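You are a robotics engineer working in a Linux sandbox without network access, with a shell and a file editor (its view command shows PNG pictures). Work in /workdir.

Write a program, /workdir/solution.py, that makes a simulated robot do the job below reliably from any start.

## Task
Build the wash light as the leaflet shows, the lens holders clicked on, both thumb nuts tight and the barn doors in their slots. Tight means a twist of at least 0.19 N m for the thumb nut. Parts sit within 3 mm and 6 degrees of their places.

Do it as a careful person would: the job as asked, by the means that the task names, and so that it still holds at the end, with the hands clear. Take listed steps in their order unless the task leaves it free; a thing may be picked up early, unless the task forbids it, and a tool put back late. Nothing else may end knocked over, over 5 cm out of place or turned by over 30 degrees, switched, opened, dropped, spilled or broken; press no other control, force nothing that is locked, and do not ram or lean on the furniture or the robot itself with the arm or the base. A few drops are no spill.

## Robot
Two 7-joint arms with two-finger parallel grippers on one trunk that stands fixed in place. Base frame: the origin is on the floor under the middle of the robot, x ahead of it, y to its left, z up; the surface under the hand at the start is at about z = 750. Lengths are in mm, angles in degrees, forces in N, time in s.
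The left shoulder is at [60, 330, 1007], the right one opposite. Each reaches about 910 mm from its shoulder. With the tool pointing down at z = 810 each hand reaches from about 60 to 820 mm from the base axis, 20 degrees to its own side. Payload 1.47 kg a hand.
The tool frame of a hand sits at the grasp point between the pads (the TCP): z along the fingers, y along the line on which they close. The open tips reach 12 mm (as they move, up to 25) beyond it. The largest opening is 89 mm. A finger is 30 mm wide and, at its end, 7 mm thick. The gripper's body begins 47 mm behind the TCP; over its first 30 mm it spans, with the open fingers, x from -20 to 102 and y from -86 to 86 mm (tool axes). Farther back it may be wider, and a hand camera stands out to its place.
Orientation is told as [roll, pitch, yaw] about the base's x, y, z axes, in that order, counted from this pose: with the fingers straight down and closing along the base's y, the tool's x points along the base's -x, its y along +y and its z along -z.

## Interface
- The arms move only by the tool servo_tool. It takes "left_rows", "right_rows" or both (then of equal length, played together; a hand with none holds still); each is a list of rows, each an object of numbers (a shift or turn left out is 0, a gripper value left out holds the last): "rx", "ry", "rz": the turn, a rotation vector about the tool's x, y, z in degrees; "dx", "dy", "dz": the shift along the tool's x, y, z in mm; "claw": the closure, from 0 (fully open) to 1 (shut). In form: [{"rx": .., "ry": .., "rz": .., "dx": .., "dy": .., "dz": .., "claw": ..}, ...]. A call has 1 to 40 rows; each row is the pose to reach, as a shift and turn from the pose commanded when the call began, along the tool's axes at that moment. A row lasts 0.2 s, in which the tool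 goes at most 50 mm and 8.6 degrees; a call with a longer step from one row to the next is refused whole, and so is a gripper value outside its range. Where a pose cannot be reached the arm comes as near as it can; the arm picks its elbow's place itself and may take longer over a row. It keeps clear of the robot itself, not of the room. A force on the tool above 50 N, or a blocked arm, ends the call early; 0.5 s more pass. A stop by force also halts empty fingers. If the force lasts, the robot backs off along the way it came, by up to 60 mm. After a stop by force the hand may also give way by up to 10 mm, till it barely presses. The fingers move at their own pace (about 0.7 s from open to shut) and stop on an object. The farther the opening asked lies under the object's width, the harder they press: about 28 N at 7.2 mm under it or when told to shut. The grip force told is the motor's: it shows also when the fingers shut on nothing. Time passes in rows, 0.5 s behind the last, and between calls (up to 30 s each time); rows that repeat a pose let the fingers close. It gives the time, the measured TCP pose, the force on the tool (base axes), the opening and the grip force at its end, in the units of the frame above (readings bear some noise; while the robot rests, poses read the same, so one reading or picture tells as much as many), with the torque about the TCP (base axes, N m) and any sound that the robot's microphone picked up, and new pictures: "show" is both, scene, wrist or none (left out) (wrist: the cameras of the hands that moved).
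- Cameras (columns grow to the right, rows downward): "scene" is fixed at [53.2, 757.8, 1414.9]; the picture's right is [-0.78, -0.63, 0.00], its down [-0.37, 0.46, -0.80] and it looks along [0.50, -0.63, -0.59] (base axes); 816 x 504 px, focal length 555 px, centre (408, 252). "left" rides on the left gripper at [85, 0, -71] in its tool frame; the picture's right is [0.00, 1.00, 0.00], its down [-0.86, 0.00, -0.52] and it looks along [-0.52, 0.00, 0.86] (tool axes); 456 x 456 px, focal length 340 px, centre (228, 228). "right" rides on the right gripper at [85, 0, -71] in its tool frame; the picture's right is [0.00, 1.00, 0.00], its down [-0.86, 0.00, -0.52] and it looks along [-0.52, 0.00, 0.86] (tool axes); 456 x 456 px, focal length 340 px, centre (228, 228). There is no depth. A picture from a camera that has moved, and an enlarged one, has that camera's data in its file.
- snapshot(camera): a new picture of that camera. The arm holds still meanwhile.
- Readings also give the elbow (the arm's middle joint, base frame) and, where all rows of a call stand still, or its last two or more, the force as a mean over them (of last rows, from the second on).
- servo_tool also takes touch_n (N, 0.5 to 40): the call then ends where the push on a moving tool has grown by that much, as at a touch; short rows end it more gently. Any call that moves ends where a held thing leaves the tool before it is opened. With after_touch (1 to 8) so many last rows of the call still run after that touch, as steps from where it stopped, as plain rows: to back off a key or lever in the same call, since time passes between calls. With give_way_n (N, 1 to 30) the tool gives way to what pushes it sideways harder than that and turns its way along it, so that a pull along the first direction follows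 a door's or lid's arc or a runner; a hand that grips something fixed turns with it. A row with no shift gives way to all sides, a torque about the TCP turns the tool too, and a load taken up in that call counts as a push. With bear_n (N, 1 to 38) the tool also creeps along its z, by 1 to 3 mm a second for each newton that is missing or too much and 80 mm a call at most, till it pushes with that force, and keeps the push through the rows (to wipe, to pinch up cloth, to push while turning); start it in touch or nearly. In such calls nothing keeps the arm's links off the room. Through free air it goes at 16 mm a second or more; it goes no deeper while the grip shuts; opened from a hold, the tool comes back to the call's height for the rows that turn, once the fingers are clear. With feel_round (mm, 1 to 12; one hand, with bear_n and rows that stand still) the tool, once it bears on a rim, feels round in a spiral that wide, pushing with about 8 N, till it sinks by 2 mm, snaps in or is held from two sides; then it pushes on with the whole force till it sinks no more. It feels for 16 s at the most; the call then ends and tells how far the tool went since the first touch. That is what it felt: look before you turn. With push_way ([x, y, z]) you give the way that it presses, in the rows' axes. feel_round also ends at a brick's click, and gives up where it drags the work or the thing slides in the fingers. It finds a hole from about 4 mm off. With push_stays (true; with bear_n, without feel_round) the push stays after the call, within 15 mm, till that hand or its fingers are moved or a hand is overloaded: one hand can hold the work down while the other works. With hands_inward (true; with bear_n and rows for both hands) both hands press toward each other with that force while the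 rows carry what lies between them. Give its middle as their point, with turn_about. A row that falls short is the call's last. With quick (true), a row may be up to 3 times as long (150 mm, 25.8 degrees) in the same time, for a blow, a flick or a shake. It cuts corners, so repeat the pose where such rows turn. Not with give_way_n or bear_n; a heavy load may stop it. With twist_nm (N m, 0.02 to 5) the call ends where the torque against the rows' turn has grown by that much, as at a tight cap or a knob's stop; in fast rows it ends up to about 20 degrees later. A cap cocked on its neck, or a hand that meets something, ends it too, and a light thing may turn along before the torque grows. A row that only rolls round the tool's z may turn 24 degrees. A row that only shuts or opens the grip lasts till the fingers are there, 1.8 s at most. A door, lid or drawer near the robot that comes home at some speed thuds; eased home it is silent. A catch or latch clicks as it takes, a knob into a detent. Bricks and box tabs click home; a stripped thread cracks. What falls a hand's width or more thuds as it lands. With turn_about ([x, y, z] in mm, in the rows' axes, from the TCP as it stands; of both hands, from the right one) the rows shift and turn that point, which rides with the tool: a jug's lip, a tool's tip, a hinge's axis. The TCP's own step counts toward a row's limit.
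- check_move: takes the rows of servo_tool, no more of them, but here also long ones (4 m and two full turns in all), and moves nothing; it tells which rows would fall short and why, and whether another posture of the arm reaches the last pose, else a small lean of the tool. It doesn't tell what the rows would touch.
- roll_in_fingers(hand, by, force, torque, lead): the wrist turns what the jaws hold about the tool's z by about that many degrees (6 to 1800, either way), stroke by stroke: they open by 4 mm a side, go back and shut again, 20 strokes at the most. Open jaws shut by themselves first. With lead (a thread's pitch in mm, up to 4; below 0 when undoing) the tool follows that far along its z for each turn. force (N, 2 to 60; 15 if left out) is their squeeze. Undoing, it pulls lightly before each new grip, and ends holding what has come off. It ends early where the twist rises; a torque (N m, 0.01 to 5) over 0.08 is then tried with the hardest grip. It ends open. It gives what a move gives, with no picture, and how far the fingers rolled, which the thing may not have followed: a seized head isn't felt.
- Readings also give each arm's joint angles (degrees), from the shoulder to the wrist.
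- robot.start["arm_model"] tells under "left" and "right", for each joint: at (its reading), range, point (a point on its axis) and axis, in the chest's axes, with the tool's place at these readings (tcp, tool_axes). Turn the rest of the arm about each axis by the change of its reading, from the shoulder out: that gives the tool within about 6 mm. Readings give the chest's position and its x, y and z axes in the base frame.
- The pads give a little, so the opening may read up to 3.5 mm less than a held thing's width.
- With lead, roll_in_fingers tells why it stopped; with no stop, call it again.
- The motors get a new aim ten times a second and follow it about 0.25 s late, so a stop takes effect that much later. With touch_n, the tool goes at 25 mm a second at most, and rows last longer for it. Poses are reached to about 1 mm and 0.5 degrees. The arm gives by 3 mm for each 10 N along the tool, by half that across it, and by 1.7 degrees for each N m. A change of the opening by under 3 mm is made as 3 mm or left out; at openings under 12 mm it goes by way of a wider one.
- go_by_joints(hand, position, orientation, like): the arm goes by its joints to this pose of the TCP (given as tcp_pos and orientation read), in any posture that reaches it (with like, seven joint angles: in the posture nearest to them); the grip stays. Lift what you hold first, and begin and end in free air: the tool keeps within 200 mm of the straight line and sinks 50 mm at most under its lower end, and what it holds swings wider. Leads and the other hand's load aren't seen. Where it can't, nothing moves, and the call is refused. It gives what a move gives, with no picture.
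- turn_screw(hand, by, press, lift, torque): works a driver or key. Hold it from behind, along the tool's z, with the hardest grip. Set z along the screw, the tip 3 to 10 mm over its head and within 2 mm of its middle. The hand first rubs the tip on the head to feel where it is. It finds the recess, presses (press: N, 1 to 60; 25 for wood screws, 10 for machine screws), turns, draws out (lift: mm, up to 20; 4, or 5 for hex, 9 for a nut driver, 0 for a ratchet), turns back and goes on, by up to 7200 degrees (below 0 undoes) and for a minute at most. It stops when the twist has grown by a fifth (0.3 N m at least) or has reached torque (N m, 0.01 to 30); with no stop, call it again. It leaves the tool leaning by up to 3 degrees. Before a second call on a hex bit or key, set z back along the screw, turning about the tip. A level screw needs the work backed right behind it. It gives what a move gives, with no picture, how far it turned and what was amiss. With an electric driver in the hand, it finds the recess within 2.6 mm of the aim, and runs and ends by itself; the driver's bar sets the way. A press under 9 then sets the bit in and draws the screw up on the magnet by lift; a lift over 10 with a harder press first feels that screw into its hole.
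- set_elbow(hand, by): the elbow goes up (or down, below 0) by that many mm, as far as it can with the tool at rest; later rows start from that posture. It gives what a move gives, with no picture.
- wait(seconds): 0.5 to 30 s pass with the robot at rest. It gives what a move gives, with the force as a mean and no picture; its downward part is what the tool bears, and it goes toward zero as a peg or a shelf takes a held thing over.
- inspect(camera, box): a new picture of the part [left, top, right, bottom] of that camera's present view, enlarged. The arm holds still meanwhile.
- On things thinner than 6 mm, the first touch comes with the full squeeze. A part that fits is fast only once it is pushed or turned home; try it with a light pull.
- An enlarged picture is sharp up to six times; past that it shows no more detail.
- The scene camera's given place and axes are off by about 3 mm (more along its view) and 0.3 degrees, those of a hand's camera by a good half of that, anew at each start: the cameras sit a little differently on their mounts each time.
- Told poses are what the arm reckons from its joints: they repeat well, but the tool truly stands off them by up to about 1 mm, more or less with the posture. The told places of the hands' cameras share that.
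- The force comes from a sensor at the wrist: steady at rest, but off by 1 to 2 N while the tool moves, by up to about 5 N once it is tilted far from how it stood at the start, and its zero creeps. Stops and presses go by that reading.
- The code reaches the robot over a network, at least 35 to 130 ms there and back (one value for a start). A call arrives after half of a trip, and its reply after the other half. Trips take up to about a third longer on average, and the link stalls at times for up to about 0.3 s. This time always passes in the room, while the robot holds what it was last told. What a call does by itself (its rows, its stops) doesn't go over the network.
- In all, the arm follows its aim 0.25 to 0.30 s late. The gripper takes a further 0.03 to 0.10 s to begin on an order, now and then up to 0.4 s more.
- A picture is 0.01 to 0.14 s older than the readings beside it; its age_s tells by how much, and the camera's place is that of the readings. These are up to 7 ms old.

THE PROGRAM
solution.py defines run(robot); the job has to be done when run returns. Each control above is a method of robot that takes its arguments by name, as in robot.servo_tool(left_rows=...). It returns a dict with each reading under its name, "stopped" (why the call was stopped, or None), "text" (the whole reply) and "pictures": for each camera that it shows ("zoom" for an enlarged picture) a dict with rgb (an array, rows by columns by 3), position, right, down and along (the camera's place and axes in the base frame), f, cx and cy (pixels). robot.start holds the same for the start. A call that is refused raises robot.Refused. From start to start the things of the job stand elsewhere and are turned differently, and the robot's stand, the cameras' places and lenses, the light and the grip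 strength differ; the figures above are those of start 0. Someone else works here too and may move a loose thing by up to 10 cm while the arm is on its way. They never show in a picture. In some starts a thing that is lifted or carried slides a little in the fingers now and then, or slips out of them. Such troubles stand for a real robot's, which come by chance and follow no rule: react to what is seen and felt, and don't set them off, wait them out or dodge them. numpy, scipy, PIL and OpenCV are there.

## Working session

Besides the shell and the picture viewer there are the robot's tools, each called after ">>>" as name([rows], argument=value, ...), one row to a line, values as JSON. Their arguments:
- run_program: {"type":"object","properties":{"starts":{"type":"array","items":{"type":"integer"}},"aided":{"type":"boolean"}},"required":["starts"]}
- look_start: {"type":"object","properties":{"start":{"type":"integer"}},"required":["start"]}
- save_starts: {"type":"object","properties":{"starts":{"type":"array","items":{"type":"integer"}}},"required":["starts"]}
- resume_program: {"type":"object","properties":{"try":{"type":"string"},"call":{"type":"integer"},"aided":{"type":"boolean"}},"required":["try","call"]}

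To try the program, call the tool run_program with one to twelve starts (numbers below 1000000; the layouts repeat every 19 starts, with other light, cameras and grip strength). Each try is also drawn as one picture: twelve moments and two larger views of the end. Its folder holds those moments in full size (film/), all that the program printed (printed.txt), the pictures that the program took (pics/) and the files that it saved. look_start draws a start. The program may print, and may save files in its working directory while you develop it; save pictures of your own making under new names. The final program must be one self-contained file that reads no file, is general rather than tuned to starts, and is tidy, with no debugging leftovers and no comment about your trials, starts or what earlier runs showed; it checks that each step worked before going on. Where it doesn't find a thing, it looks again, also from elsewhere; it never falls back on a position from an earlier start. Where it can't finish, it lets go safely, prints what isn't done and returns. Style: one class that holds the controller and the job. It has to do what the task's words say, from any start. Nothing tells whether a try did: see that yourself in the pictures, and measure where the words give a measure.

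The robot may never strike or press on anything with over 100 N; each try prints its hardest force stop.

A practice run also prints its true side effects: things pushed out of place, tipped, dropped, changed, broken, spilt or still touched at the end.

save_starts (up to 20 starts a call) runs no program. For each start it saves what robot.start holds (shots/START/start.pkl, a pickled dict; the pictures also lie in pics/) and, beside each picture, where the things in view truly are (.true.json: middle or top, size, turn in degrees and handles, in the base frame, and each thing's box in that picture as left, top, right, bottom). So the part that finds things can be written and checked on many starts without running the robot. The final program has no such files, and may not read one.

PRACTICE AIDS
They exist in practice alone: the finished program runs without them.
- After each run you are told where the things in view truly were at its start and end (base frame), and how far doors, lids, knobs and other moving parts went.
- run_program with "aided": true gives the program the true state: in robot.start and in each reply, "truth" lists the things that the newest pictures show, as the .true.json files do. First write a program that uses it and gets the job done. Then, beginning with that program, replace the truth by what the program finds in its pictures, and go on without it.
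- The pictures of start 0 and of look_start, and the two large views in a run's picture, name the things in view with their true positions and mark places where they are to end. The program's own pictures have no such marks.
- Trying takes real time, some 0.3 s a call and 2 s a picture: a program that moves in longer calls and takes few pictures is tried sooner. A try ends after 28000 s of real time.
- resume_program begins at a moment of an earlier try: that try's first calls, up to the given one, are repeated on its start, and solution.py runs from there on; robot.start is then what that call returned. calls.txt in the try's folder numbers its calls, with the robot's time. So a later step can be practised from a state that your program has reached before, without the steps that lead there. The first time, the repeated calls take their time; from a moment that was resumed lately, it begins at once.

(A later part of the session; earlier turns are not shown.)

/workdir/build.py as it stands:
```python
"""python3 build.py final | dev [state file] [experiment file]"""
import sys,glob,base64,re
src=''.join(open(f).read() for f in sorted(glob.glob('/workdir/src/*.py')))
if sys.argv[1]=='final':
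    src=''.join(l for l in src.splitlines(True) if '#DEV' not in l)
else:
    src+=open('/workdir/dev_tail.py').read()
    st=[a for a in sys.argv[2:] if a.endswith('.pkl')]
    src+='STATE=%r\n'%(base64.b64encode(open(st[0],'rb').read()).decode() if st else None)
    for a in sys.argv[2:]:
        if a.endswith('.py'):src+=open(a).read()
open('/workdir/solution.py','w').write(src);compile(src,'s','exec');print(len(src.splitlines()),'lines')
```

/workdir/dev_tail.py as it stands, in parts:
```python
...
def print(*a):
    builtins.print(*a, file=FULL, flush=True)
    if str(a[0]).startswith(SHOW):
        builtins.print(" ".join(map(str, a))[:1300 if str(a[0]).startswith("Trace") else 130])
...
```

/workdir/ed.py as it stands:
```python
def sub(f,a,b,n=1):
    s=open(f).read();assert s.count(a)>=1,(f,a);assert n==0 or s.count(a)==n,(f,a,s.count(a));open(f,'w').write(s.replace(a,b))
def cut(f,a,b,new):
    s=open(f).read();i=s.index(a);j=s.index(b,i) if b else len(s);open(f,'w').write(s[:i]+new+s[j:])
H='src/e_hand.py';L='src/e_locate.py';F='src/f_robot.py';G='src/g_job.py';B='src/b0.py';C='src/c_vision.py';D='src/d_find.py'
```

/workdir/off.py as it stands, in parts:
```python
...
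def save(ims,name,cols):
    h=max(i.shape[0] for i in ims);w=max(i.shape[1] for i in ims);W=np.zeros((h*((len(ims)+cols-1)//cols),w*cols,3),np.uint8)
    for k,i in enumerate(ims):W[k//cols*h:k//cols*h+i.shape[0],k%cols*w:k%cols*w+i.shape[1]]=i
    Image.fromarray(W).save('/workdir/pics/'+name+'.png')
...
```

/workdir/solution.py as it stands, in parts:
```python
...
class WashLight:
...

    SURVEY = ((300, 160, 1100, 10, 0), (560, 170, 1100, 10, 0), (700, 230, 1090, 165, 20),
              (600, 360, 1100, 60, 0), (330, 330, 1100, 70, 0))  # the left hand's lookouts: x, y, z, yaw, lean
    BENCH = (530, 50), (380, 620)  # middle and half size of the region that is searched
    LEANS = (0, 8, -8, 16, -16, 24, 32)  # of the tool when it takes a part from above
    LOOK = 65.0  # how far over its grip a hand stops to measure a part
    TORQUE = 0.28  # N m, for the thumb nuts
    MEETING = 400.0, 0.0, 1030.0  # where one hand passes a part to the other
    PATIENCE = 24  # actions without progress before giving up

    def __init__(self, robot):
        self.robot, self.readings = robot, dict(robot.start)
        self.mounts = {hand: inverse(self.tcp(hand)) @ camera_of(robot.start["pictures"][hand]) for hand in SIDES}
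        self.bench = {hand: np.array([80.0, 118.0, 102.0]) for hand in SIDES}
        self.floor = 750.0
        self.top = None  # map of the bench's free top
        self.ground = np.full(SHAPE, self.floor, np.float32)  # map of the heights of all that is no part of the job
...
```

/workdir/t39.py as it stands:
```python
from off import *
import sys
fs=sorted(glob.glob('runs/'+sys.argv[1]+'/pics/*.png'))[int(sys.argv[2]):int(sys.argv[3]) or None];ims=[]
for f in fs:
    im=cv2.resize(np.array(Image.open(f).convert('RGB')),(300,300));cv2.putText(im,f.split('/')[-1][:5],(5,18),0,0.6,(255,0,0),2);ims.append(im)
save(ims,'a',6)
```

>>> run_program(starts=[113,114,115,116,117,118,119,120,121,122,123,124], aided=false)

```text
start 113: the program ran to its end; ended at 1139 s after 357 calls; force stops 0; side effects: none; picture: runs/034_start113/film.png
truly, at the start (base frame, mm): wash light housing middle [465.0, -92.0, 800.0], turned -11.0 degrees; frosted lens middle [365.0, 38.0, 758.0], turned 8.0 degrees; frosted lens middle [232.0, -361.0, 758.0], turned 150.0 degrees; frosted lens middle [427.0, -308.0, 758.0], turned 91.0 degrees; frosted lens middle [295.0, 28.0, 758.0], turned 140.0 degrees; front cover middle [523.0, 350.0, 774.0], turned -165.0 degrees; cover spacer middle [538.0, 59.0, 765.0], turned -15.0 degrees; cover spacer middle [338.0, 208.0, 765.0], turned -101.0 degrees; long barn door middle [615.0, -304.0, 800.0], turned -95.0 degrees; long barn door middle [576.0, -301.0, 800.0], turned -95.0 degrees; short barn door middle [534.0, -297.0, 800.0], turned -95.0 degrees; short barn door middle [495.0, -293.0, 800.0], turned -95.0 degrees; lens holder middle [221.0, 55.0, 760.0], turned 118.0 degrees; lens holder middle [412.0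, 191.0, 760.0], turned 120.0 degrees; lens holder middle [555.0, 172.0, 760.0], turned 70.0 degrees; lens holder middle [617.0, 130.0, 760.0], turned 7.0 degrees
truly, at the end (base frame, mm): wash light housing middle [465.0, -92.0, 800.0], turned -11.0 degrees; frosted lens middle [486.0, -136.0, 827.0], turned 132.0 degrees; frosted lens middle [440.0, -69.0, 827.0], turned 124.0 degrees; frosted lens middle [497.0, -79.0, 827.0], turned 143.0 degrees; frosted lens middle [429.0, -125.0, 827.0], turned 173.0 degrees; front cover middle [462.0, -102.0, 829.0], turned 169.0 degrees; long barn door middle [474.0, -45.0, 875.0], turned -11.0 degrees; long barn door middle [451.0, -159.0, 875.0], turned 168.0 degrees; short barn door middle [547.0, -119.0, 875.0], turned 78.0 degrees; short barn door middle [378.0, -85.0, 875.0], turned 79.0 degrees; thumb nut middle [522.0, -113.0, 849.0], turned 45.0 degrees; thumb nut middle [404.0, -91.0, 849.0], turned -180.0 degrees; door holder middle [554.0, -299.0, 763.0], turned -95.0 degrees
Trying again: it is not where it was.
The wash light is built.

start 114: the program ran to its end; ended at 1676 s after 554 calls; force stops 0; side effects: none; picture: runs/034_start114/film.png
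truly, at the start (base frame, mm): wash light housing middle [483.0, 92.0, 800.0], turned -85.0 degrees; frosted lens middle [355.0, 81.0, 758.0], turned -22.0 degrees; frosted lens middle [397.0, -218.0, 758.0], turned 162.0 degrees; frosted lens middle [670.0, 53.0, 758.0], turned 176.0 degrees; frosted lens middle [454.0, -59.0, 758.0], turned -159.0 degrees; front cover middle [601.0, 320.0, 774.0], turned 94.0 degrees; cover spacer middle [429.0, -125.0, 765.0], turned -96.0 degrees; cover spacer middle [376.0, -158.0, 765.0], turned -136.0 degrees; long barn door middle [685.0, -186.0, 800.0], turned -68.0 degrees; long barn door middle [648.0, -202.0, 800.0], turned -68.0 degrees; short barn door middle [610.0, -217.0, 800.0], turned -68.0 degrees; short barn door middle [573.0, -232.0, 800.0], turned -68.0 degrees; lens holder middle [719.0, 335.0, 760.0], turned -72.0 degrees; lens holder middle [498.0, 466.0, 760.0], turned -122.0 degrees; lens holder middle [394.0, 269.0, 760.0], turned 105.0 degrees; lens holder middle [383.0, 430.0, 760.0], turned -67.0 degrees
truly, at the end (base frame, mm): wash light housing middle [483.0, 93.0, 800.0], turned -85.0 degrees; frosted lens middle [441.0, 118.0, 827.0], turned 58.0 degrees; frosted lens middle [504.0, 65.0, 827.0], turned -89.0 degrees; frosted lens middle [446.0, 61.0, 827.0], turned -94.0 degrees; front cover middle [472.0, 92.0, 829.0], turned 94.0 degrees; long barn door middle [530.0, 96.0, 875.0], turned -86.0 degrees; long barn door middle [415.0, 88.0, 875.0], turned -86.0 degrees; short barn door middle [478.0, 7.0, 875.0], turned 4.0 degrees; short barn door middle [466.0, 177.0, 875.0], turned -176.0 degrees; thumb nut middle [478.0, 32.0, 849.0], turned 102.0 degrees
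Trying again: it slipped out of the fingers.
Trying again: it does not go in.
Trying again: it slipped out of the fingers.
Trying again: it slipped out of the fingers.
Trying again: it slipped out of the fingers.
Trying again: it slipped out of the fingers.
Trying again: it slipped out of the fingers.
The wash light is built.

start 115: the program ran to its end; ended at 1106 s after 359 calls; force stops 0; side effects: none; picture: runs/034_start115/film.png
truly, at the start (base frame, mm): wash light housing middle [421.0, 57.0, 800.0], turned -87.0 degrees; frosted lens middle [244.0, -38.0, 758.0], turned 17.0 degrees; frosted lens middle [267.0, -203.0, 758.0], turned -45.0 degrees; frosted lens middle [466.0, -87.0, 758.0], turned 100.0 degrees; frosted lens middle [351.0, -91.0, 758.0], turned 133.0 degrees; front cover middle [561.0, 381.0, 774.0], turned 1.0 degrees; cover spacer middle [323.0, 196.0, 765.0], turned -83.0 degrees; cover spacer middle [489.0, 226.0, 765.0], turned -146.0 degrees; long barn door middle [567.0, -247.0, 800.0], turned -93.0 degrees; long barn door middle [527.0, -245.0, 800.0], turned -93.0 degrees; short barn door middle [486.0, -243.0, 800.0], turned -93.0 degrees; short barn door middle [446.0, -240.0, 800.0], turned -93.0 degrees; lens holder middle [253.0, 87.0, 760.0], turned 163.0 degrees; lens holder middle [396.0, 314.0, 760.0], turned -171.0 degrees; lens holder middle [260.0, 303.0, 760.0], turned -57.0 degrees; lens holder middle [568.0, 106.0, 760.0], turned -85.0 degrees
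truly, at the end (base frame, mm): wash light housing middle [419.0, 58.0, 800.0], turned -88.0 degrees; frosted lens middle [436.0, 88.0, 827.0], turned 94.0 degrees; frosted lens middle [380.0, 27.0, 827.0], turned 17.0 degrees; frosted lens middle [378.0, 86.0, 827.0], turned 87.0 degrees; frosted lens middle [438.0, 30.0, 827.0], turned -30.0 degrees; front cover middle [408.0, 57.0, 829.0], turned 91.0 degrees; long barn door middle [466.0, 59.0, 875.0], turned 91.0 degrees; long barn door middle [350.0, 56.0, 875.0], turned -88.0 degrees; short barn door middle [410.0, -28.0, 875.0], turned -179.0 degrees; short barn door middle [406.0, 144.0, 875.0], turned 1.0 degrees; thumb nut middle [405.0, 118.0, 849.0], turned -85.0 degrees; thumb nut middle [410.0, -2.0, 849.0], turned 149.0 degrees; door holder middle [505.0, -244.0, 763.0], turned -93.0 degrees
The wash light is built.

start 116: the program ran to its end; ended at 1239 s after 419 calls; force stops 0; side effects: none; picture: runs/034_start116/film.png
truly, at the start (base frame, mm): wash light housing middle [630.0, 64.0, 800.0], turned -88.0 degrees; frosted lens middle [452.0, -243.0, 758.0], turned 155.0 degrees; frosted lens middle [489.0, -150.0, 758.0], turned -162.0 degrees; frosted lens middle [433.0, -63.0, 758.0], turned 176.0 degrees; frosted lens middle [593.0, -98.0, 758.0], turned -30.0 degrees; front cover middle [743.0, 336.0, 774.0], turned -87.0 degrees; cover spacer middle [812.0, 81.0, 765.0], turned -29.0 degrees; cover spacer middle [681.0, -107.0, 765.0], turned -36.0 degrees; long barn door middle [677.0, -243.0, 800.0], turned -77.0 degrees; long barn door middle [638.0, -253.0, 800.0], turned -77.0 degrees; short barn door middle [597.0, -262.0, 800.0], turned -77.0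 degrees; short barn door middle [558.0, -271.0, 800.0], turned -77.0 degrees; lens holder middle [514.0, 245.0, 760.0], turned -119.0 degrees; lens holder middle [477.0, 117.0, 760.0], turned 17.0 degrees; lens holder middle [434.0, 192.0, 760.0], turned 88.0 degrees; lens holder middle [565.0, 424.0, 760.0], turned 57.0 degrees
truly, at the end (base frame, mm): wash light housing middle [629.0, 64.0, 800.0], turned -88.0 degrees; frosted lens middle [589.0, 92.0, 827.0], turned 21.0 degrees; frosted lens middle [590.0, 34.0, 827.0], turned 110.0 degrees; frosted lens middle [646.0, 93.0, 827.0], turned -122.0 degrees; frosted lens middle [647.0, 36.0, 827.0], turned -88.0 degrees; front cover middle [618.0, 65.0, 829.0], turned 91.0 degrees; long barn door middle [676.0, 65.0, 875.0], turned -89.0 degrees; long barn door middle [560.0, 64.0, 875.0], turned -89.0 degrees; short barn door middle [620.0, -22.0, 875.0], turned 1.0 degrees; short barn door middle [616.0, 150.0, 875.0], turned -179.0 degrees; thumb nut middle [620.0, 4.0, 849.0], turned -162.0 degrees; thumb nut middle [616.0, 124.0, 849.0], turned -73.0 degrees
Trying again: it does not go in.
Trying again: it slipped out of the fingers.
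The wash light is built.

start 117: the program ran to its end; ended at 1058 s after 346 calls; force stops 0; side effects: none; picture: runs/034_start117/film.png
truly, at the start (base frame, mm): wash light housing middle [561.0, 84.0, 800.0], turned -93.0 degrees; frosted lens middle [494.0, -88.0, 758.0], turned 164.0 degrees; frosted lens middle [350.0, -127.0, 758.0], turned 79.0 degrees; frosted lens middle [599.0, -97.0, 758.0], turned -132.0 degrees; frosted lens middle [728.0, -33.0, 758.0], turned -175.0 degrees; front cover middle [661.0, 416.0, 774.0], turned -115.0 degrees; cover spacer middle [450.0, 38.0, 765.0], turned 162.0 degrees; cover spacer middle [489.0, 353.0, 765.0], turned 174.0 degrees; long barn door middle [643.0, -249.0, 800.0], turned -110.0 degrees; long barn door middle [606.0, -236.0, 800.0], turned -110.0 degrees; short barn door middle [567.0, -222.0, 800.0], turned -110.0 degrees; short barn door middle [529.0, -208.0, 800.0], turned -110.0 degrees; lens holder middle [549.0, 251.0, 760.0], turned -156.0 degrees; lens holder middle [471.0, 268.0, 760.0], turned -11.0 degrees; lens holder middle [686.0, 123.0, 760.0], turned -133.0 degrees; lens holder middle [687.0, 188.0, 760.0], turned 152.0 degrees
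truly, at the end (base frame, mm): wash light housing middle [560.0, 84.0, 800.0], turned -93.0 degrees; frosted lens middle [522.0, 115.0, 827.0], turned 115.0 degrees; frosted lens middle [579.0, 112.0, 827.0], turned 136.0 degrees; frosted lens middle [518.0, 57.0, 827.0], turned -135.0 degrees; frosted lens middle [575.0, 54.0, 827.0], turned -88.0 degrees; front cover middle [549.0, 85.0, 829.0], turned 86.0 degrees; long barn door middle [491.0, 89.0, 875.0], turned 86.0 degrees; long barn door middle [607.0, 81.0, 875.0], turned 86.0 degrees; short barn door middle [543.0, -1.0, 875.0], turned 176.0 degrees; short barn door middle [555.0, 171.0, 875.0], turned 176.0 degrees; thumb nut middle [545.0, 24.0, 849.0], turned 77.0 degrees; thumb nut middle [552.0, 144.0, 849.0], turned 77.0 degrees; door holder middle [586.0, -229.0, 763.0], turned -110.0 degrees
The wash light is built.

start 118: the program ran to its end; ended at 1185 s after 373 calls; force stops 0; side effects: none; picture: runs/034_start118/film.png
truly, at the start (base frame, mm): wash light housing middle [493.0, 179.0, 800.0], turned 26.0 degrees; frosted lens middle [420.0, -91.0, 758.0], turned -97.0 degrees; frosted lens middle [355.0, -178.0, 758.0], turned -174.0 degrees; frosted lens middle [297.0, -273.0, 758.0], turned -154.0 degrees; frosted lens middle [418.0, -26.0, 758.0], turned 92.0 degrees; front cover middle [604.0, 430.0, 774.0], turned 35.0 degrees; cover spacer middle [367.0, -76.0, 765.0], turned -94.0 degrees; cover spacer middle [350.0, 425.0, 765.0], turned -69.0 degrees; long barn door middle [613.0, -192.0, 800.0], turned -86.0 degrees; long barn door middle [573.0, -195.0, 800.0], turned -86.0 degrees; short barn door middle [532.0, -197.0, 800.0], turned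 -86.0 degrees; short barn door middle [492.0, -200.0, 800.0], turned -86.0 degrees; lens holder middle [276.0, 48.0, 760.0], turned 9.0 degrees; lens holder middle [394.0, 512.0, 760.0], turned 163.0 degrees; lens holder middle [296.0, 227.0, 760.0], turned 15.0 degrees; lens holder middle [311.0, 294.0, 760.0], turned -130.0 degrees
truly, at the end (base frame, mm): wash light housing middle [493.0, 180.0, 800.0], turned 26.0 degrees; frosted lens middle [512.0, 208.0, 827.0], turned 4.0 degrees; frosted lens middle [484.0, 132.0, 827.0], turned -29.0 degrees; frosted lens middle [536.0, 157.0, 827.0], turned 141.0 degrees; frosted lens middle [459.0, 183.0, 827.0], turned 58.0 degrees; front cover middle [498.0, 170.0, 829.0], turned 25.0 degrees; long barn door middle [523.0, 118.0, 875.0], turned -154.0 degrees; long barn door middle [473.0, 223.0, 875.0], turned -155.0 degrees; short barn door middle [420.0, 134.0, 875.0], turned 115.0 degrees; short barn door middle [576.0, 207.0, 875.0], turned -65.0 degrees; thumb nut middle [552.0, 196.0, 849.0], turned 173.0 degrees; thumb nut middle [444.0, 144.0, 849.0], turned -15.0 degrees; door holder middle [552.0, -196.0, 763.0], turned -86.0 degrees
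Trying again: it is not where it was.
Trying again: it slipped out of the fingers.
The wash light is built.

start 119: the program ran to its end; ended at 1307 s after 416 calls; force stops 0; side effects: none; picture: runs/034_start119/film.png
truly, at the start (base frame, mm): wash light housing middle [673.0, -137.0, 800.0], turned -15.0 degrees; frosted lens middle [570.0, -285.0, 758.0], turned 35.0 degrees; frosted lens middle [447.0, -242.0, 758.0], turned 32.0 degrees; frosted lens middle [530.0, 96.0, 758.0], turned 158.0 degrees; frosted lens middle [493.0, -407.0, 758.0], turned 93.0 degrees; front cover middle [734.0, 256.0, 774.0], turned -88.0 degrees; cover spacer middle [483.0, 146.0, 765.0], turned -129.0 degrees; cover spacer middle [530.0, -4.0, 765.0], turned -138.0 degrees; long barn door middle [787.0, -371.0, 800.0], turned -117.0 degrees; long barn door middle [752.0, -353.0, 800.0], turned -117.0 degrees; short barn door middle [715.0, -334.0, 800.0], turned -117.0 degrees; short barn door middle [679.0, -316.0, 800.0], turned -117.0 degrees; lens holder middle [544.0, 207.0, 760.0], turned -59.0 degrees; lens holder middle [475.0, -117.0, 760.0], turned 52.0 degrees; lens holder middle [770.0, 53.0, 760.0], turned 155.0 degrees; lens holder middle [624.0, 10.0, 760.0], turned -37.0 degrees
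truly, at the end (base frame, mm): wash light housing middle [673.0, -137.0, 800.0], turned -15.0 degrees; frosted lens middle [635.0, -168.0, 827.0], turned 126.0 degrees; frosted lens middle [650.0, -112.0, 827.0], turned 122.0 degrees; frosted lens middle [706.0, -127.0, 827.0], turned -7.0 degrees; frosted lens middle [691.0, -183.0, 827.0], turned 153.0 degrees; front cover middle [670.0, -148.0, 829.0], turned 165.0 degrees; long barn door middle [655.0, -204.0, 875.0], turned 165.0 degrees; long barn door middle [686.0, -92.0, 875.0], turned 165.0 degrees; short barn door middle [753.0, -170.0, 875.0], turned -106.0 degrees; short barn door middle [587.0, -124.0, 875.0], turned -105.0 degrees; thumb nut middle [728.0, -163.0, 849.0], turned -33.0 degrees; thumb nut middle [612.0, -133.0, 849.0], turned 131.0 degrees
Trying again: it is not where it was.
Trying again: it does not go in.
Trying again: it does not go in.
The wash light is built.

start 120: the program ran to its end; ended at 1163 s after 377 calls; force stops 0; side effects: none; picture: runs/034_start120/film.png
truly, at the start (base frame, mm): wash light housing middle [638.0, 39.0, 800.0], turned 60.0 degrees; frosted lens middle [456.0, 58.0, 758.0], turned -66.0 degrees; frosted lens middle [437.0, -47.0, 758.0], turned -169.0 degrees; frosted lens middle [525.0, 270.0, 758.0], turned -135.0 degrees; frosted lens middle [386.0, -163.0, 758.0], turned -13.0 degrees; front cover middle [778.0, 404.0, 774.0], turned 78.0 degrees; cover spacer middle [474.0, 400.0, 765.0], turned -179.0 degrees; cover spacer middle [577.0, 271.0, 765.0], turned -84.0 degrees; long barn door middle [633.0, -196.0, 800.0], turned -62.0 degrees; long barn door middle [598.0, -215.0, 800.0], turned -62.0 degrees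; short barn door middle [562.0, -234.0, 800.0], turned -62.0 degrees; short barn door middle [526.0, -253.0, 800.0], turned -62.0 degrees; lens holder middle [637.0, 210.0, 760.0], turned 56.0 degrees; lens holder middle [378.0, 53.0, 760.0], turned 111.0 degrees; lens holder middle [726.0, 239.0, 760.0], turned 60.0 degrees; lens holder middle [377.0, 274.0, 760.0], turned -38.0 degrees
truly, at the end (base frame, mm): wash light housing middle [638.0, 39.0, 800.0], turned 60.0 degrees; frosted lens middle [608.0, 23.0, 827.0], turned -93.0 degrees; front cover middle [647.0, 33.0, 829.0], turned 59.0 degrees; long barn door middle [596.0, 64.0, 875.0], turned 59.0 degrees; long barn door middle [698.0, 4.0, 875.0], turned -120.0 degrees; short barn door middle [604.0, -40.0, 875.0], turned 149.0 degrees; short barn door middle [692.0, 107.0, 875.0], turned -30.0 degrees; thumb nut middle [618.0, -18.0, 849.0], turned -87.0 degrees; thumb nut middle [677.0, 86.0, 849.0], turned -62.0 degrees; door holder middle [579.0, -225.0, 763.0], turned -62.0 degrees
Trying again: it does not go in.
The wash light is built.

start 121: the program ran to its end; ended at 1343 s after 442 calls; force stops 0; side effects: none; picture: runs/034_start121/film.png
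truly, at the start (base frame, mm): wash light housing middle [575.0, 154.0, 800.0], turned -178.0 degrees; frosted lens middle [350.0, 170.0, 758.0], turned -95.0 degrees; frosted lens middle [347.0, -200.0, 758.0], turned -120.0 degrees; frosted lens middle [425.0, -66.0, 758.0], turned -36.0 degrees; frosted lens middle [466.0, -250.0, 758.0], turned -55.0 degrees; front cover middle [515.0, 490.0, 774.0], turned -114.0 degrees; cover spacer middle [352.0, 440.0, 765.0], turned -107.0 degrees; cover spacer middle [378.0, 61.0, 765.0], turned -140.0 degrees; long barn door middle [653.0, -134.0, 800.0], turned -73.0 degrees; long barn door middle [614.0, -146.0, 800.0], turned -73.0 degrees; short barn door middle [575.0, -158.0, 800.0], turned -73.0 degrees; short barn door middle [537.0, -169.0, 800.0], turned -73.0 degrees; lens holder middle [340.0, 382.0, 760.0], turned 33.0 degrees; lens holder middle [589.0, 323.0, 760.0], turned -90.0 degrees; lens holder middle [394.0, 255.0, 760.0], turned 159.0 degrees; lens holder middle [424.0, 182.0, 760.0], turned -60.0 degrees
truly, at the end (base frame, mm): wash light housing middle [575.0, 154.0, 800.0], turned -179.0 degrees; frosted lens middle [604.0, 137.0, 827.0], turned -140.0 degrees; frosted lens middle [602.0, 195.0, 827.0], turned -104.0 degrees; frosted lens middle [545.0, 193.0, 827.0], turned 161.0 degrees; frosted lens middle [546.0, 136.0, 827.0], turned 51.0 degrees; front cover middle [575.0, 165.0, 829.0], turned -180.0 degrees; long barn door middle [575.0, 107.0, 875.0], turned -180.0 degrees; long barn door middle [575.0, 223.0, 875.0], turned 0.0 degrees; short barn door middle [489.0, 164.0, 875.0], turned 90.0 degrees; short barn door middle [661.0, 165.0, 875.0], turned -90.0 degrees; thumb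 nut middle [514.0, 164.0, 849.0], turned 32.0 degrees
Trying again: it is not where it was.
Trying again: it slipped out of the fingers.
The wash light is built.

start 122: the program ran to its end; ended at 1241 s after 415 calls; force stops 0; side effects: none; picture: runs/034_start122/film.png
truly, at the start (base frame, mm): wash light housing middle [565.0, -62.0, 800.0], turned 90.0 degrees; frosted lens middle [442.0, -364.0, 758.0], turned -148.0 degrees; frosted lens middle [460.0, -206.0, 758.0], turned -101.0 degrees; frosted lens middle [309.0, 110.0, 758.0], turned -156.0 degrees; frosted lens middle [372.0, -121.0, 758.0], turned 176.0 degrees; front cover middle [592.0, 280.0, 774.0], turned 104.0 degrees; cover spacer middle [328.0, -28.0, 765.0], turned -44.0 degrees; cover spacer middle [409.0, -52.0, 765.0], turned -5.0 degrees; long barn door middle [639.0, -291.0, 800.0], turned -89.0 degrees; long barn door middle [599.0, -291.0, 800.0], turned -89.0 degrees; short barn door middle [557.0, -292.0, 800.0], turned -89.0 degrees; short barn door middle [517.0, -293.0, 800.0], turned -89.0 degrees; lens holder middle [269.0, 242.0, 760.0], turned -45.0 degrees; lens holder middle [439.0, 273.0, 760.0], turned -90.0 degrees; lens holder middle [563.0, 98.0, 760.0], turned -70.0 degrees; lens holder middle [425.0, 147.0, 760.0], turned 28.0 degrees
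truly, at the end (base frame, mm): wash light housing middle [565.0, -62.0, 800.0], turned 90.0 degrees; frosted lens middle [547.0, -91.0, 827.0], turned -57.0 degrees; frosted lens middle [547.0, -33.0, 827.0], turned 139.0 degrees; frosted lens middle [605.0, -91.0, 827.0], turned -156.0 degrees; frosted lens middle [604.0, -33.0, 827.0], turned 26.0 degrees; front cover middle [576.0, -62.0, 829.0], turned 90.0 degrees; long barn door middle [518.0, -62.0, 875.0], turned -90.0 degrees; long barn door middle [634.0, -62.0, 875.0], turned 90.0 degrees; short barn door middle [577.0, 24.0, 875.0], turned 0.0 degrees; short barn door middle [575.0, -148.0, 875.0], turned 180.0 degrees; thumb nut middle [576.0, -122.0, 849.0], turned 169.0 degrees
Trying again: it does not go in.
Trying again: it slipped out of the fingers.
Trying again: it does not go in.
The wash light is built.

start 123: the program ran to its end; ended at 1211 s after 395 calls; force stops 0; side effects: none; picture: runs/034_start123/film.png
truly, at the start (base frame, mm): wash light housing middle [504.0, 18.0, 800.0], turned -86.0 degrees; frosted lens middle [627.0, -13.0, 758.0], turned -157.0 degrees; frosted lens middle [379.0, -261.0, 758.0], turned -79.0 degrees; frosted lens middle [436.0, -337.0, 758.0], turned -134.0 degrees; frosted lens middle [529.0, -167.0, 758.0], turned 67.0 degrees; front cover middle [622.0, 318.0, 774.0], turned -69.0 degrees; cover spacer middle [513.0, -224.0, 765.0], turned -146.0 degrees; cover spacer middle [386.0, 181.0, 765.0], turned -116.0 degrees; long barn door middle [697.0, -317.0, 800.0], turned -94.0 degrees; long barn door middle [658.0, -315.0, 800.0], turned -94.0 degrees; short barn door middle [616.0, -312.0, 800.0], turned -94.0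 degrees; short barn door middle [576.0, -309.0, 800.0], turned -94.0 degrees; lens holder middle [345.0, 239.0, 760.0], turned -172.0 degrees; lens holder middle [457.0, 198.0, 760.0], turned 139.0 degrees; lens holder middle [649.0, 72.0, 760.0], turned -165.0 degrees; lens holder middle [348.0, 51.0, 760.0], turned -81.0 degrees
truly, at the end (base frame, mm): wash light housing middle [504.0, 18.0, 800.0], turned -86.0 degrees; frosted lens middle [462.0, 45.0, 827.0], turned -125.0 degrees; frosted lens middle [519.0, 49.0, 826.0], turned 165.0 degrees; frosted lens middle [524.0, -9.0, 827.0], turned 51.0 degrees; frosted lens middle [466.0, -13.0, 827.0], turned 70.0 degrees; front cover middle [493.0, 17.0, 829.0], turned -87.0 degrees; long barn door middle [551.0, 20.0, 875.0], turned 93.0 degrees; long barn door middle [437.0, 14.0, 875.0], turned 93.0 degrees; short barn door middle [498.0, -69.0, 875.0], turned 3.0 degrees; short barn door middle [488.0, 103.0, 875.0], turned -177.0 degrees; thumb nut middle [497.0, -42.0, 849.0], turned -113.0 degrees; thumb nut middle [489.0, 77.0, 849.0], turned -63.0 degrees
Trying again: it slipped out of the fingers.
Trying again: it slipped out of the fingers.
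The wash light is built.

start 124: the program ran to its end; ended at 1058 s after 349 calls; force stops 0; side effects: none; picture: runs/034_start124/film.png
truly, at the start (base frame, mm): wash light housing middle [462.0, 6.0, 800.0], turned -89.0 degrees; frosted lens middle [317.0, -275.0, 758.0], turned -108.0 degrees; frosted lens middle [578.0, -162.0, 758.0], turned 7.0 degrees; frosted lens middle [444.0, -189.0, 758.0], turned -57.0 degrees; frosted lens middle [377.0, -182.0, 758.0], turned 173.0 degrees; front cover middle [580.0, 277.0, 774.0], turned 74.0 degrees; cover spacer middle [580.0, -21.0, 765.0], turned -66.0 degrees; cover spacer middle [407.0, 302.0, 765.0], turned -149.0 degrees; long barn door middle [644.0, -287.0, 800.0], turned -98.0 degrees; long barn door middle [604.0, -282.0, 800.0], turned -98.0 degrees; short barn door middle [563.0, -276.0, 800.0], turned -98.0 degrees; short barn door middle [524.0, -270.0, 800.0], turned -98.0 degrees; lens holder middle [451.0, 152.0, 760.0], turned 119.0 degrees; lens holder middle [280.0, -39.0, 760.0], turned -22.0 degrees; lens holder middle [608.0, 48.0, 760.0], turned -47.0 degrees; lens holder middle [359.0, 205.0, 760.0], turned -168.0 degrees
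truly, at the end (base frame, mm): wash light housing middle [462.0, 6.0, 800.0], turned -89.0 degrees; frosted lens middle [423.0, -23.0, 827.0], turned -77.0 degrees; frosted lens middle [479.0, 35.0, 827.0], turned -157.0 degrees; frosted lens middle [422.0, 34.0, 827.0], turned 3.0 degrees; frosted lens middle [480.0, -23.0, 827.0], turned 24.0 degrees; front cover middle [451.0, 6.0, 829.0], turned -89.0 degrees; long barn door middle [509.0, 6.0, 875.0], turned -89.0 degrees; long barn door middle [393.0, 6.0, 875.0], turned -89.0 degrees; short barn door middle [453.0, -80.0, 875.0], turned -179.0 degrees; short barn door middle [450.0, 92.0, 875.0], turned -179.0 degrees; thumb nut middle [450.0, 66.0, 849.0], turned 122.0 degrees; thumb nut middle [452.0, -54.0, 849.0], turned -135.0 degrees
The wash light is built.
```

```bash
cd /workdir && python3 - <<'EOF'
from PIL import Image
import glob
ims=[]
for s in (114,120,121):
    fs=sorted(glob.glob(f'runs/034_start{s}/film/*.png'));im=Image.open(fs[-1]).convert('RGB');print(im.size)
    ims.append(im.resize((600,int(im.height*600/im.width))))
o=Image.new('RGB',(1800,ims[0].height))
for i,im in enumerate(ims):o.paste(im,(600*i,0))
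o.save('pics/b.png')
EOF
ls runs/034_start114/pics/*.png | wc -l; python3 t39.py 034_start114 -66 0
```

```text
(640, 400)
(640, 400)
(640, 400)
136
```

View /workdir/pics/b.png

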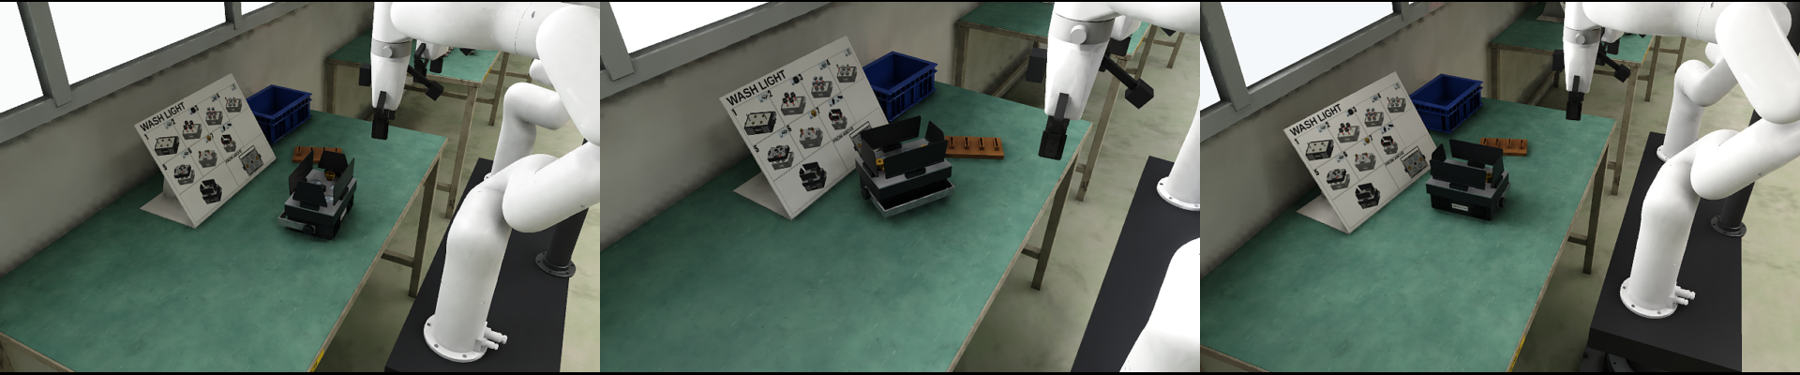

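```bash
cd /workdir && cat > t46.py <<'EOF'
from off import *
import sys
ims=[]
for d in sorted(glob.glob('runs/'+sys.argv[1]+'_*')):
    f=sorted(glob.glob(d+'/pics/*.png'))[-1]
    im=cv2.resize(np.array(Image.open(f).convert('RGB')),(380,380));cv2.putText(im,d[14:],(5,20),0,0.7,(255,0,0),2);ims.append(im)
save(ims,'b',4)
EOF
python3 t46.py 034
```

```text
(no output)
```

View /workdir/pics/b.png

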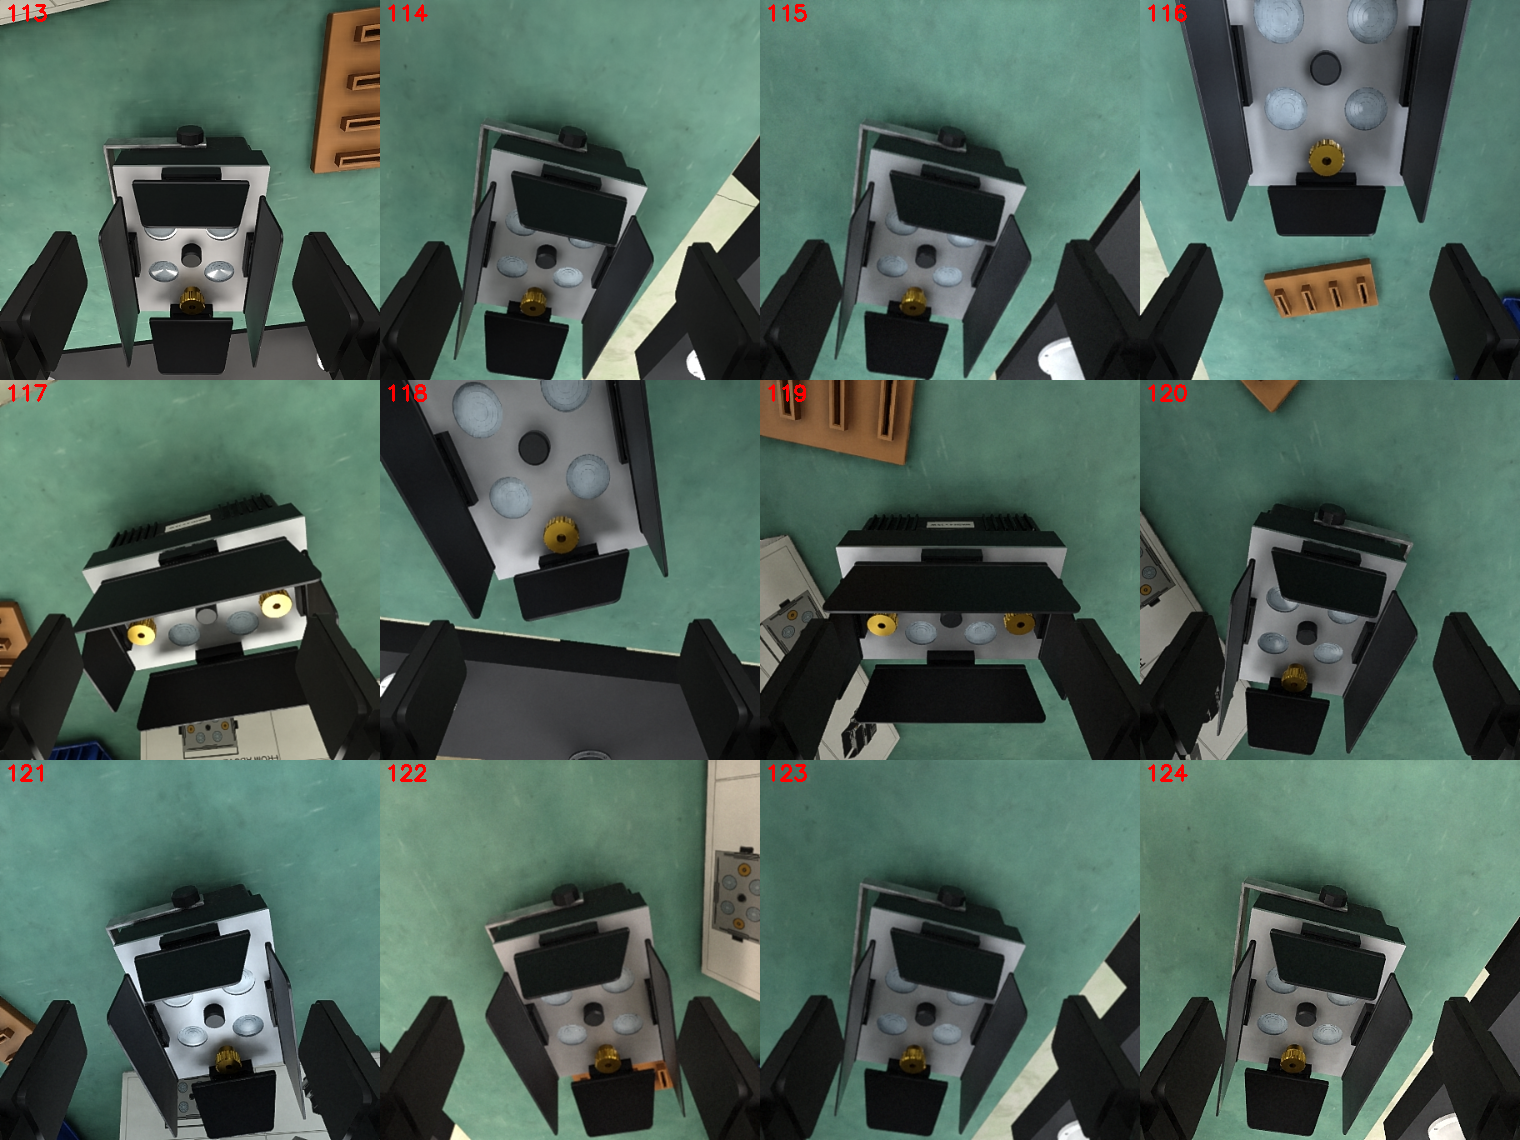

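```bash
cd /workdir && python3 - <<'EOF'
from off import *
fs=sorted(glob.glob('runs/034_start114/pics/*.png'))[21:];ims=[]
for f in fs:
    im=cv2.resize(np.array(Image.open(f).convert('RGB')),(150,150),interpolation=cv2.INTER_AREA);cv2.putText(im,f.split('/')[-1][:5],(3,12),0,0.45,(255,0,0),1);ims.append(im)
save(ims,'a',13)
EOF
```

```text
(no output)
```

View /workdir/pics/a.png

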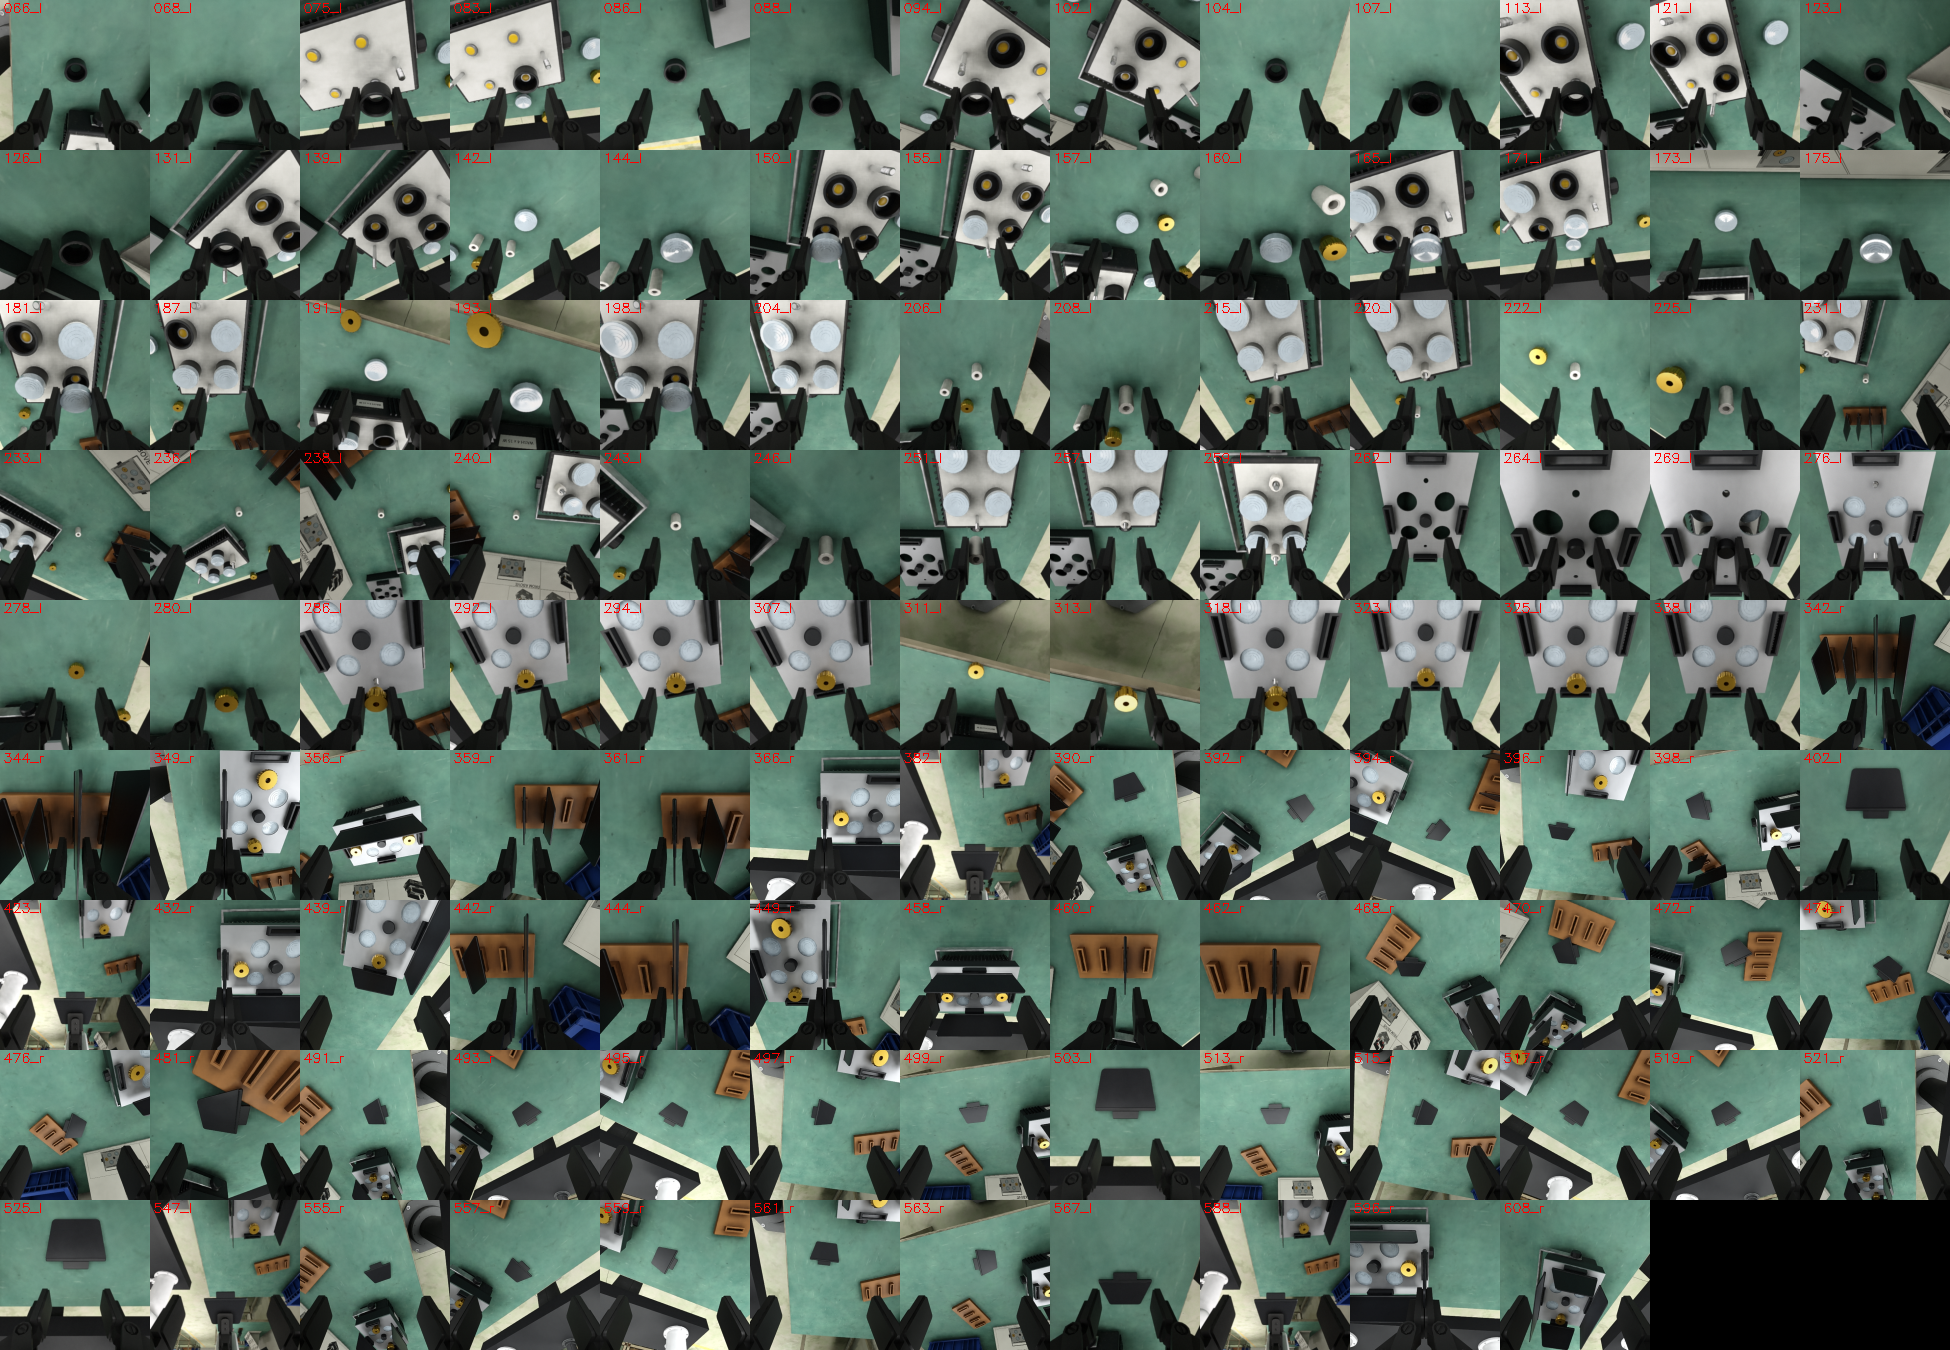

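```bash
cd /workdir && python3 - <<'EOF'
from ed import *
sub(F,"PATIENCE = 24 ","PATIENCE = 40 ")
EOF
python3 build.py final && diff final_v027.py solution.py | grep '^[>]' | cut -c3-; awk 'length>120' solution.py; grep -n "print(" solution.py
```

```text
1962 lines
        cv2.circle(best, (j, i), int(min(size, 30) / cell), 0, -1)
    leans, depths = (range(45, 136, 5), (1.5, 3.5, 6, 10)) if is_door(kind) else ((90,), (3, 6, 10))
    for side, lean, depth in itertools.product((-1, 1), leans, depths):
        grip = spin @ tool((0, 0, kind.foot + 2.5), 0, side * lean) @ pose((-side * 17.5, 0, depth - tip))
        top_is_free = lean >= (90 if side > 0 else 75)  # so that the other hand can get at it
        holds.append(hold_of(grip, kind.foot_width, "foot" if top_is_free else "side", np.sqrt(depth) - 1.5))
    return holds + [hold_of(spin @ tool((0, 0, kind.foot - tip), 0, 180), kind.foot_width, "foot", 1.7)]
    holds = []
    for (spot, width), lean, aside, depth in itertools.product(spots, (-20, 0, 20), (-10, 0, 10), (0.8, 3.5, 8)):
        slips = width > 50 and lean == 0  # a door's thin edge slips under fingertips that stand level
        holds.append(hold_of(spot @ tool((0, 0, 0), 0, lean) @ pose((aside, 0, depth - tip_depth(width))), width,
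                             "side", np.sqrt(depth) - abs(aside) / 8 - 1 - 8 * slips))
    return holds
    PATIENCE = 40  # actions without progress before giving up
        part = apply(self.held.frame, np.vstack(hull_points(self.held.kind.solid))) + (0, 0, self.held.sag)
        hemmed_in = grown((self.ground > self.floor + 5).astype(np.float32), 70)
        hazard, routes = 4 * crowded + 6 * hemmed_in + 12 * ~self.top, []
                risk = sum(1 + hazard[cells(at)].mean() + (at[:, 2].min() - self.floor) / 50 for at in under)
    def find_big(self, kind, views, middle, half, height=0.0, known=()):
        """The frame of the housing, the cover or the rack, or None; frames known from before are tried as well."""
        guesses = [(0.6, frame) for frame in known] + matches(pattern, views, self.floor + height, middle, half, 6)
        options = []
        for score, frame in guesses:
            if found.support > 0.55 and found.count > 40:
                merit = score / 2 + found.support * min(found.count / 150, 1)
                options.append((merit, shifted(found.frame, (0, 0, -found.x[2]))))
        return max(options, key=lambda option: option[0])[1] if options else None
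        seat = pose((0, 0, COVER_FOOT * covered))
        known = [] if self.top is None else [(self.rack if kind is RACK else self.housing) @ seat]
        frame = self.find_big(COVER if covered else kind, views, middle, half, COVER_FOOT * covered, known)
        frame = frame @ inverse(seat)
        self.rise(hand, 25 + 1.5 * self.held.sag, 6.0)
        """Note that a part is between the fingers, at this frame of the tool's, by its top, foot or side.

        A part that reaches far into the fingers can slide far down in them; its sag is the room left for that."""
        middle, width = apply(frame, middle_of(kind)), self.opening(hand)
        depth = tip_depth(width) - apply(frame, np.vstack(hull_points(kind.solid)))[:, 2].min()
                                    width=width, sag=float(np.clip(depth - 12, 0, 16)), tries=0)
        if self.move(hand, [self.carrying(place, entry + 4)], 4.0, touch_n=6):
            return
        self.travel(hand, self.carrying(place, 25 + held.sag))
            self.held.by = "side"
    def take_up(self, thing, others):
        """Take up a fallen part or push it clear; tells False if these others have to make room first."""
        hold = self.choose_hold(thing)
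        by_rack = any(other.base is RACK for other in others) and apart(self.rack[:3, 3], thing.frame[:3, 3]) < 150
        if by_rack and (hold is None or hold.by == "side"):
            return False
        push = None if hold else self.choose_push(thing)
        if hold:
            self.fetch(hold)
        elif push:
            self.push_clear(thing, push)
        elif not others:
        return bool(hold or push)

    def push_clear(self, thing, push):
        """Push a part that no hand can get hold of with the shut fingers, and look for it afterwards."""
            self.travel(hand, self.carrying(self.housing @ seat, kind.entry + 14 + self.held.sag))
            choices = [option for option in choices if option[0]]
            if self.take_up(fallen[0], [choice.thing for choice, _, _ in choices]):
                return
            spot = apply(fallen[0].frame, middle_of(fallen[0].kind))
            choices = [max(choices, key=lambda option: apart((self.housing @ option[2])[:3, 3], spot)
                           - apart(option[0].thing.frame[:3, 3], spot))]
1930:                print(f"Trying again: {setback}.")
1954:        print("Not done: " + ", ".join(undone) if undone else "The wash light is built.")
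```

```bash
cd /workdir && python3 - <<'EOF'
from ed import *
sub(F,"or None; frames known from before are tried as well.","or None; where it was last seen is tried as well.")
EOF
python3 build.py final && awk 'length>120' solution.py; cp solution.py final_v035.py; rm -rf src_v035; cp -r src src_v035; md5sum solution.py
```

```text
1962 lines
02e2c3bf1d106950a215b55fc68addbb  solution.py
```

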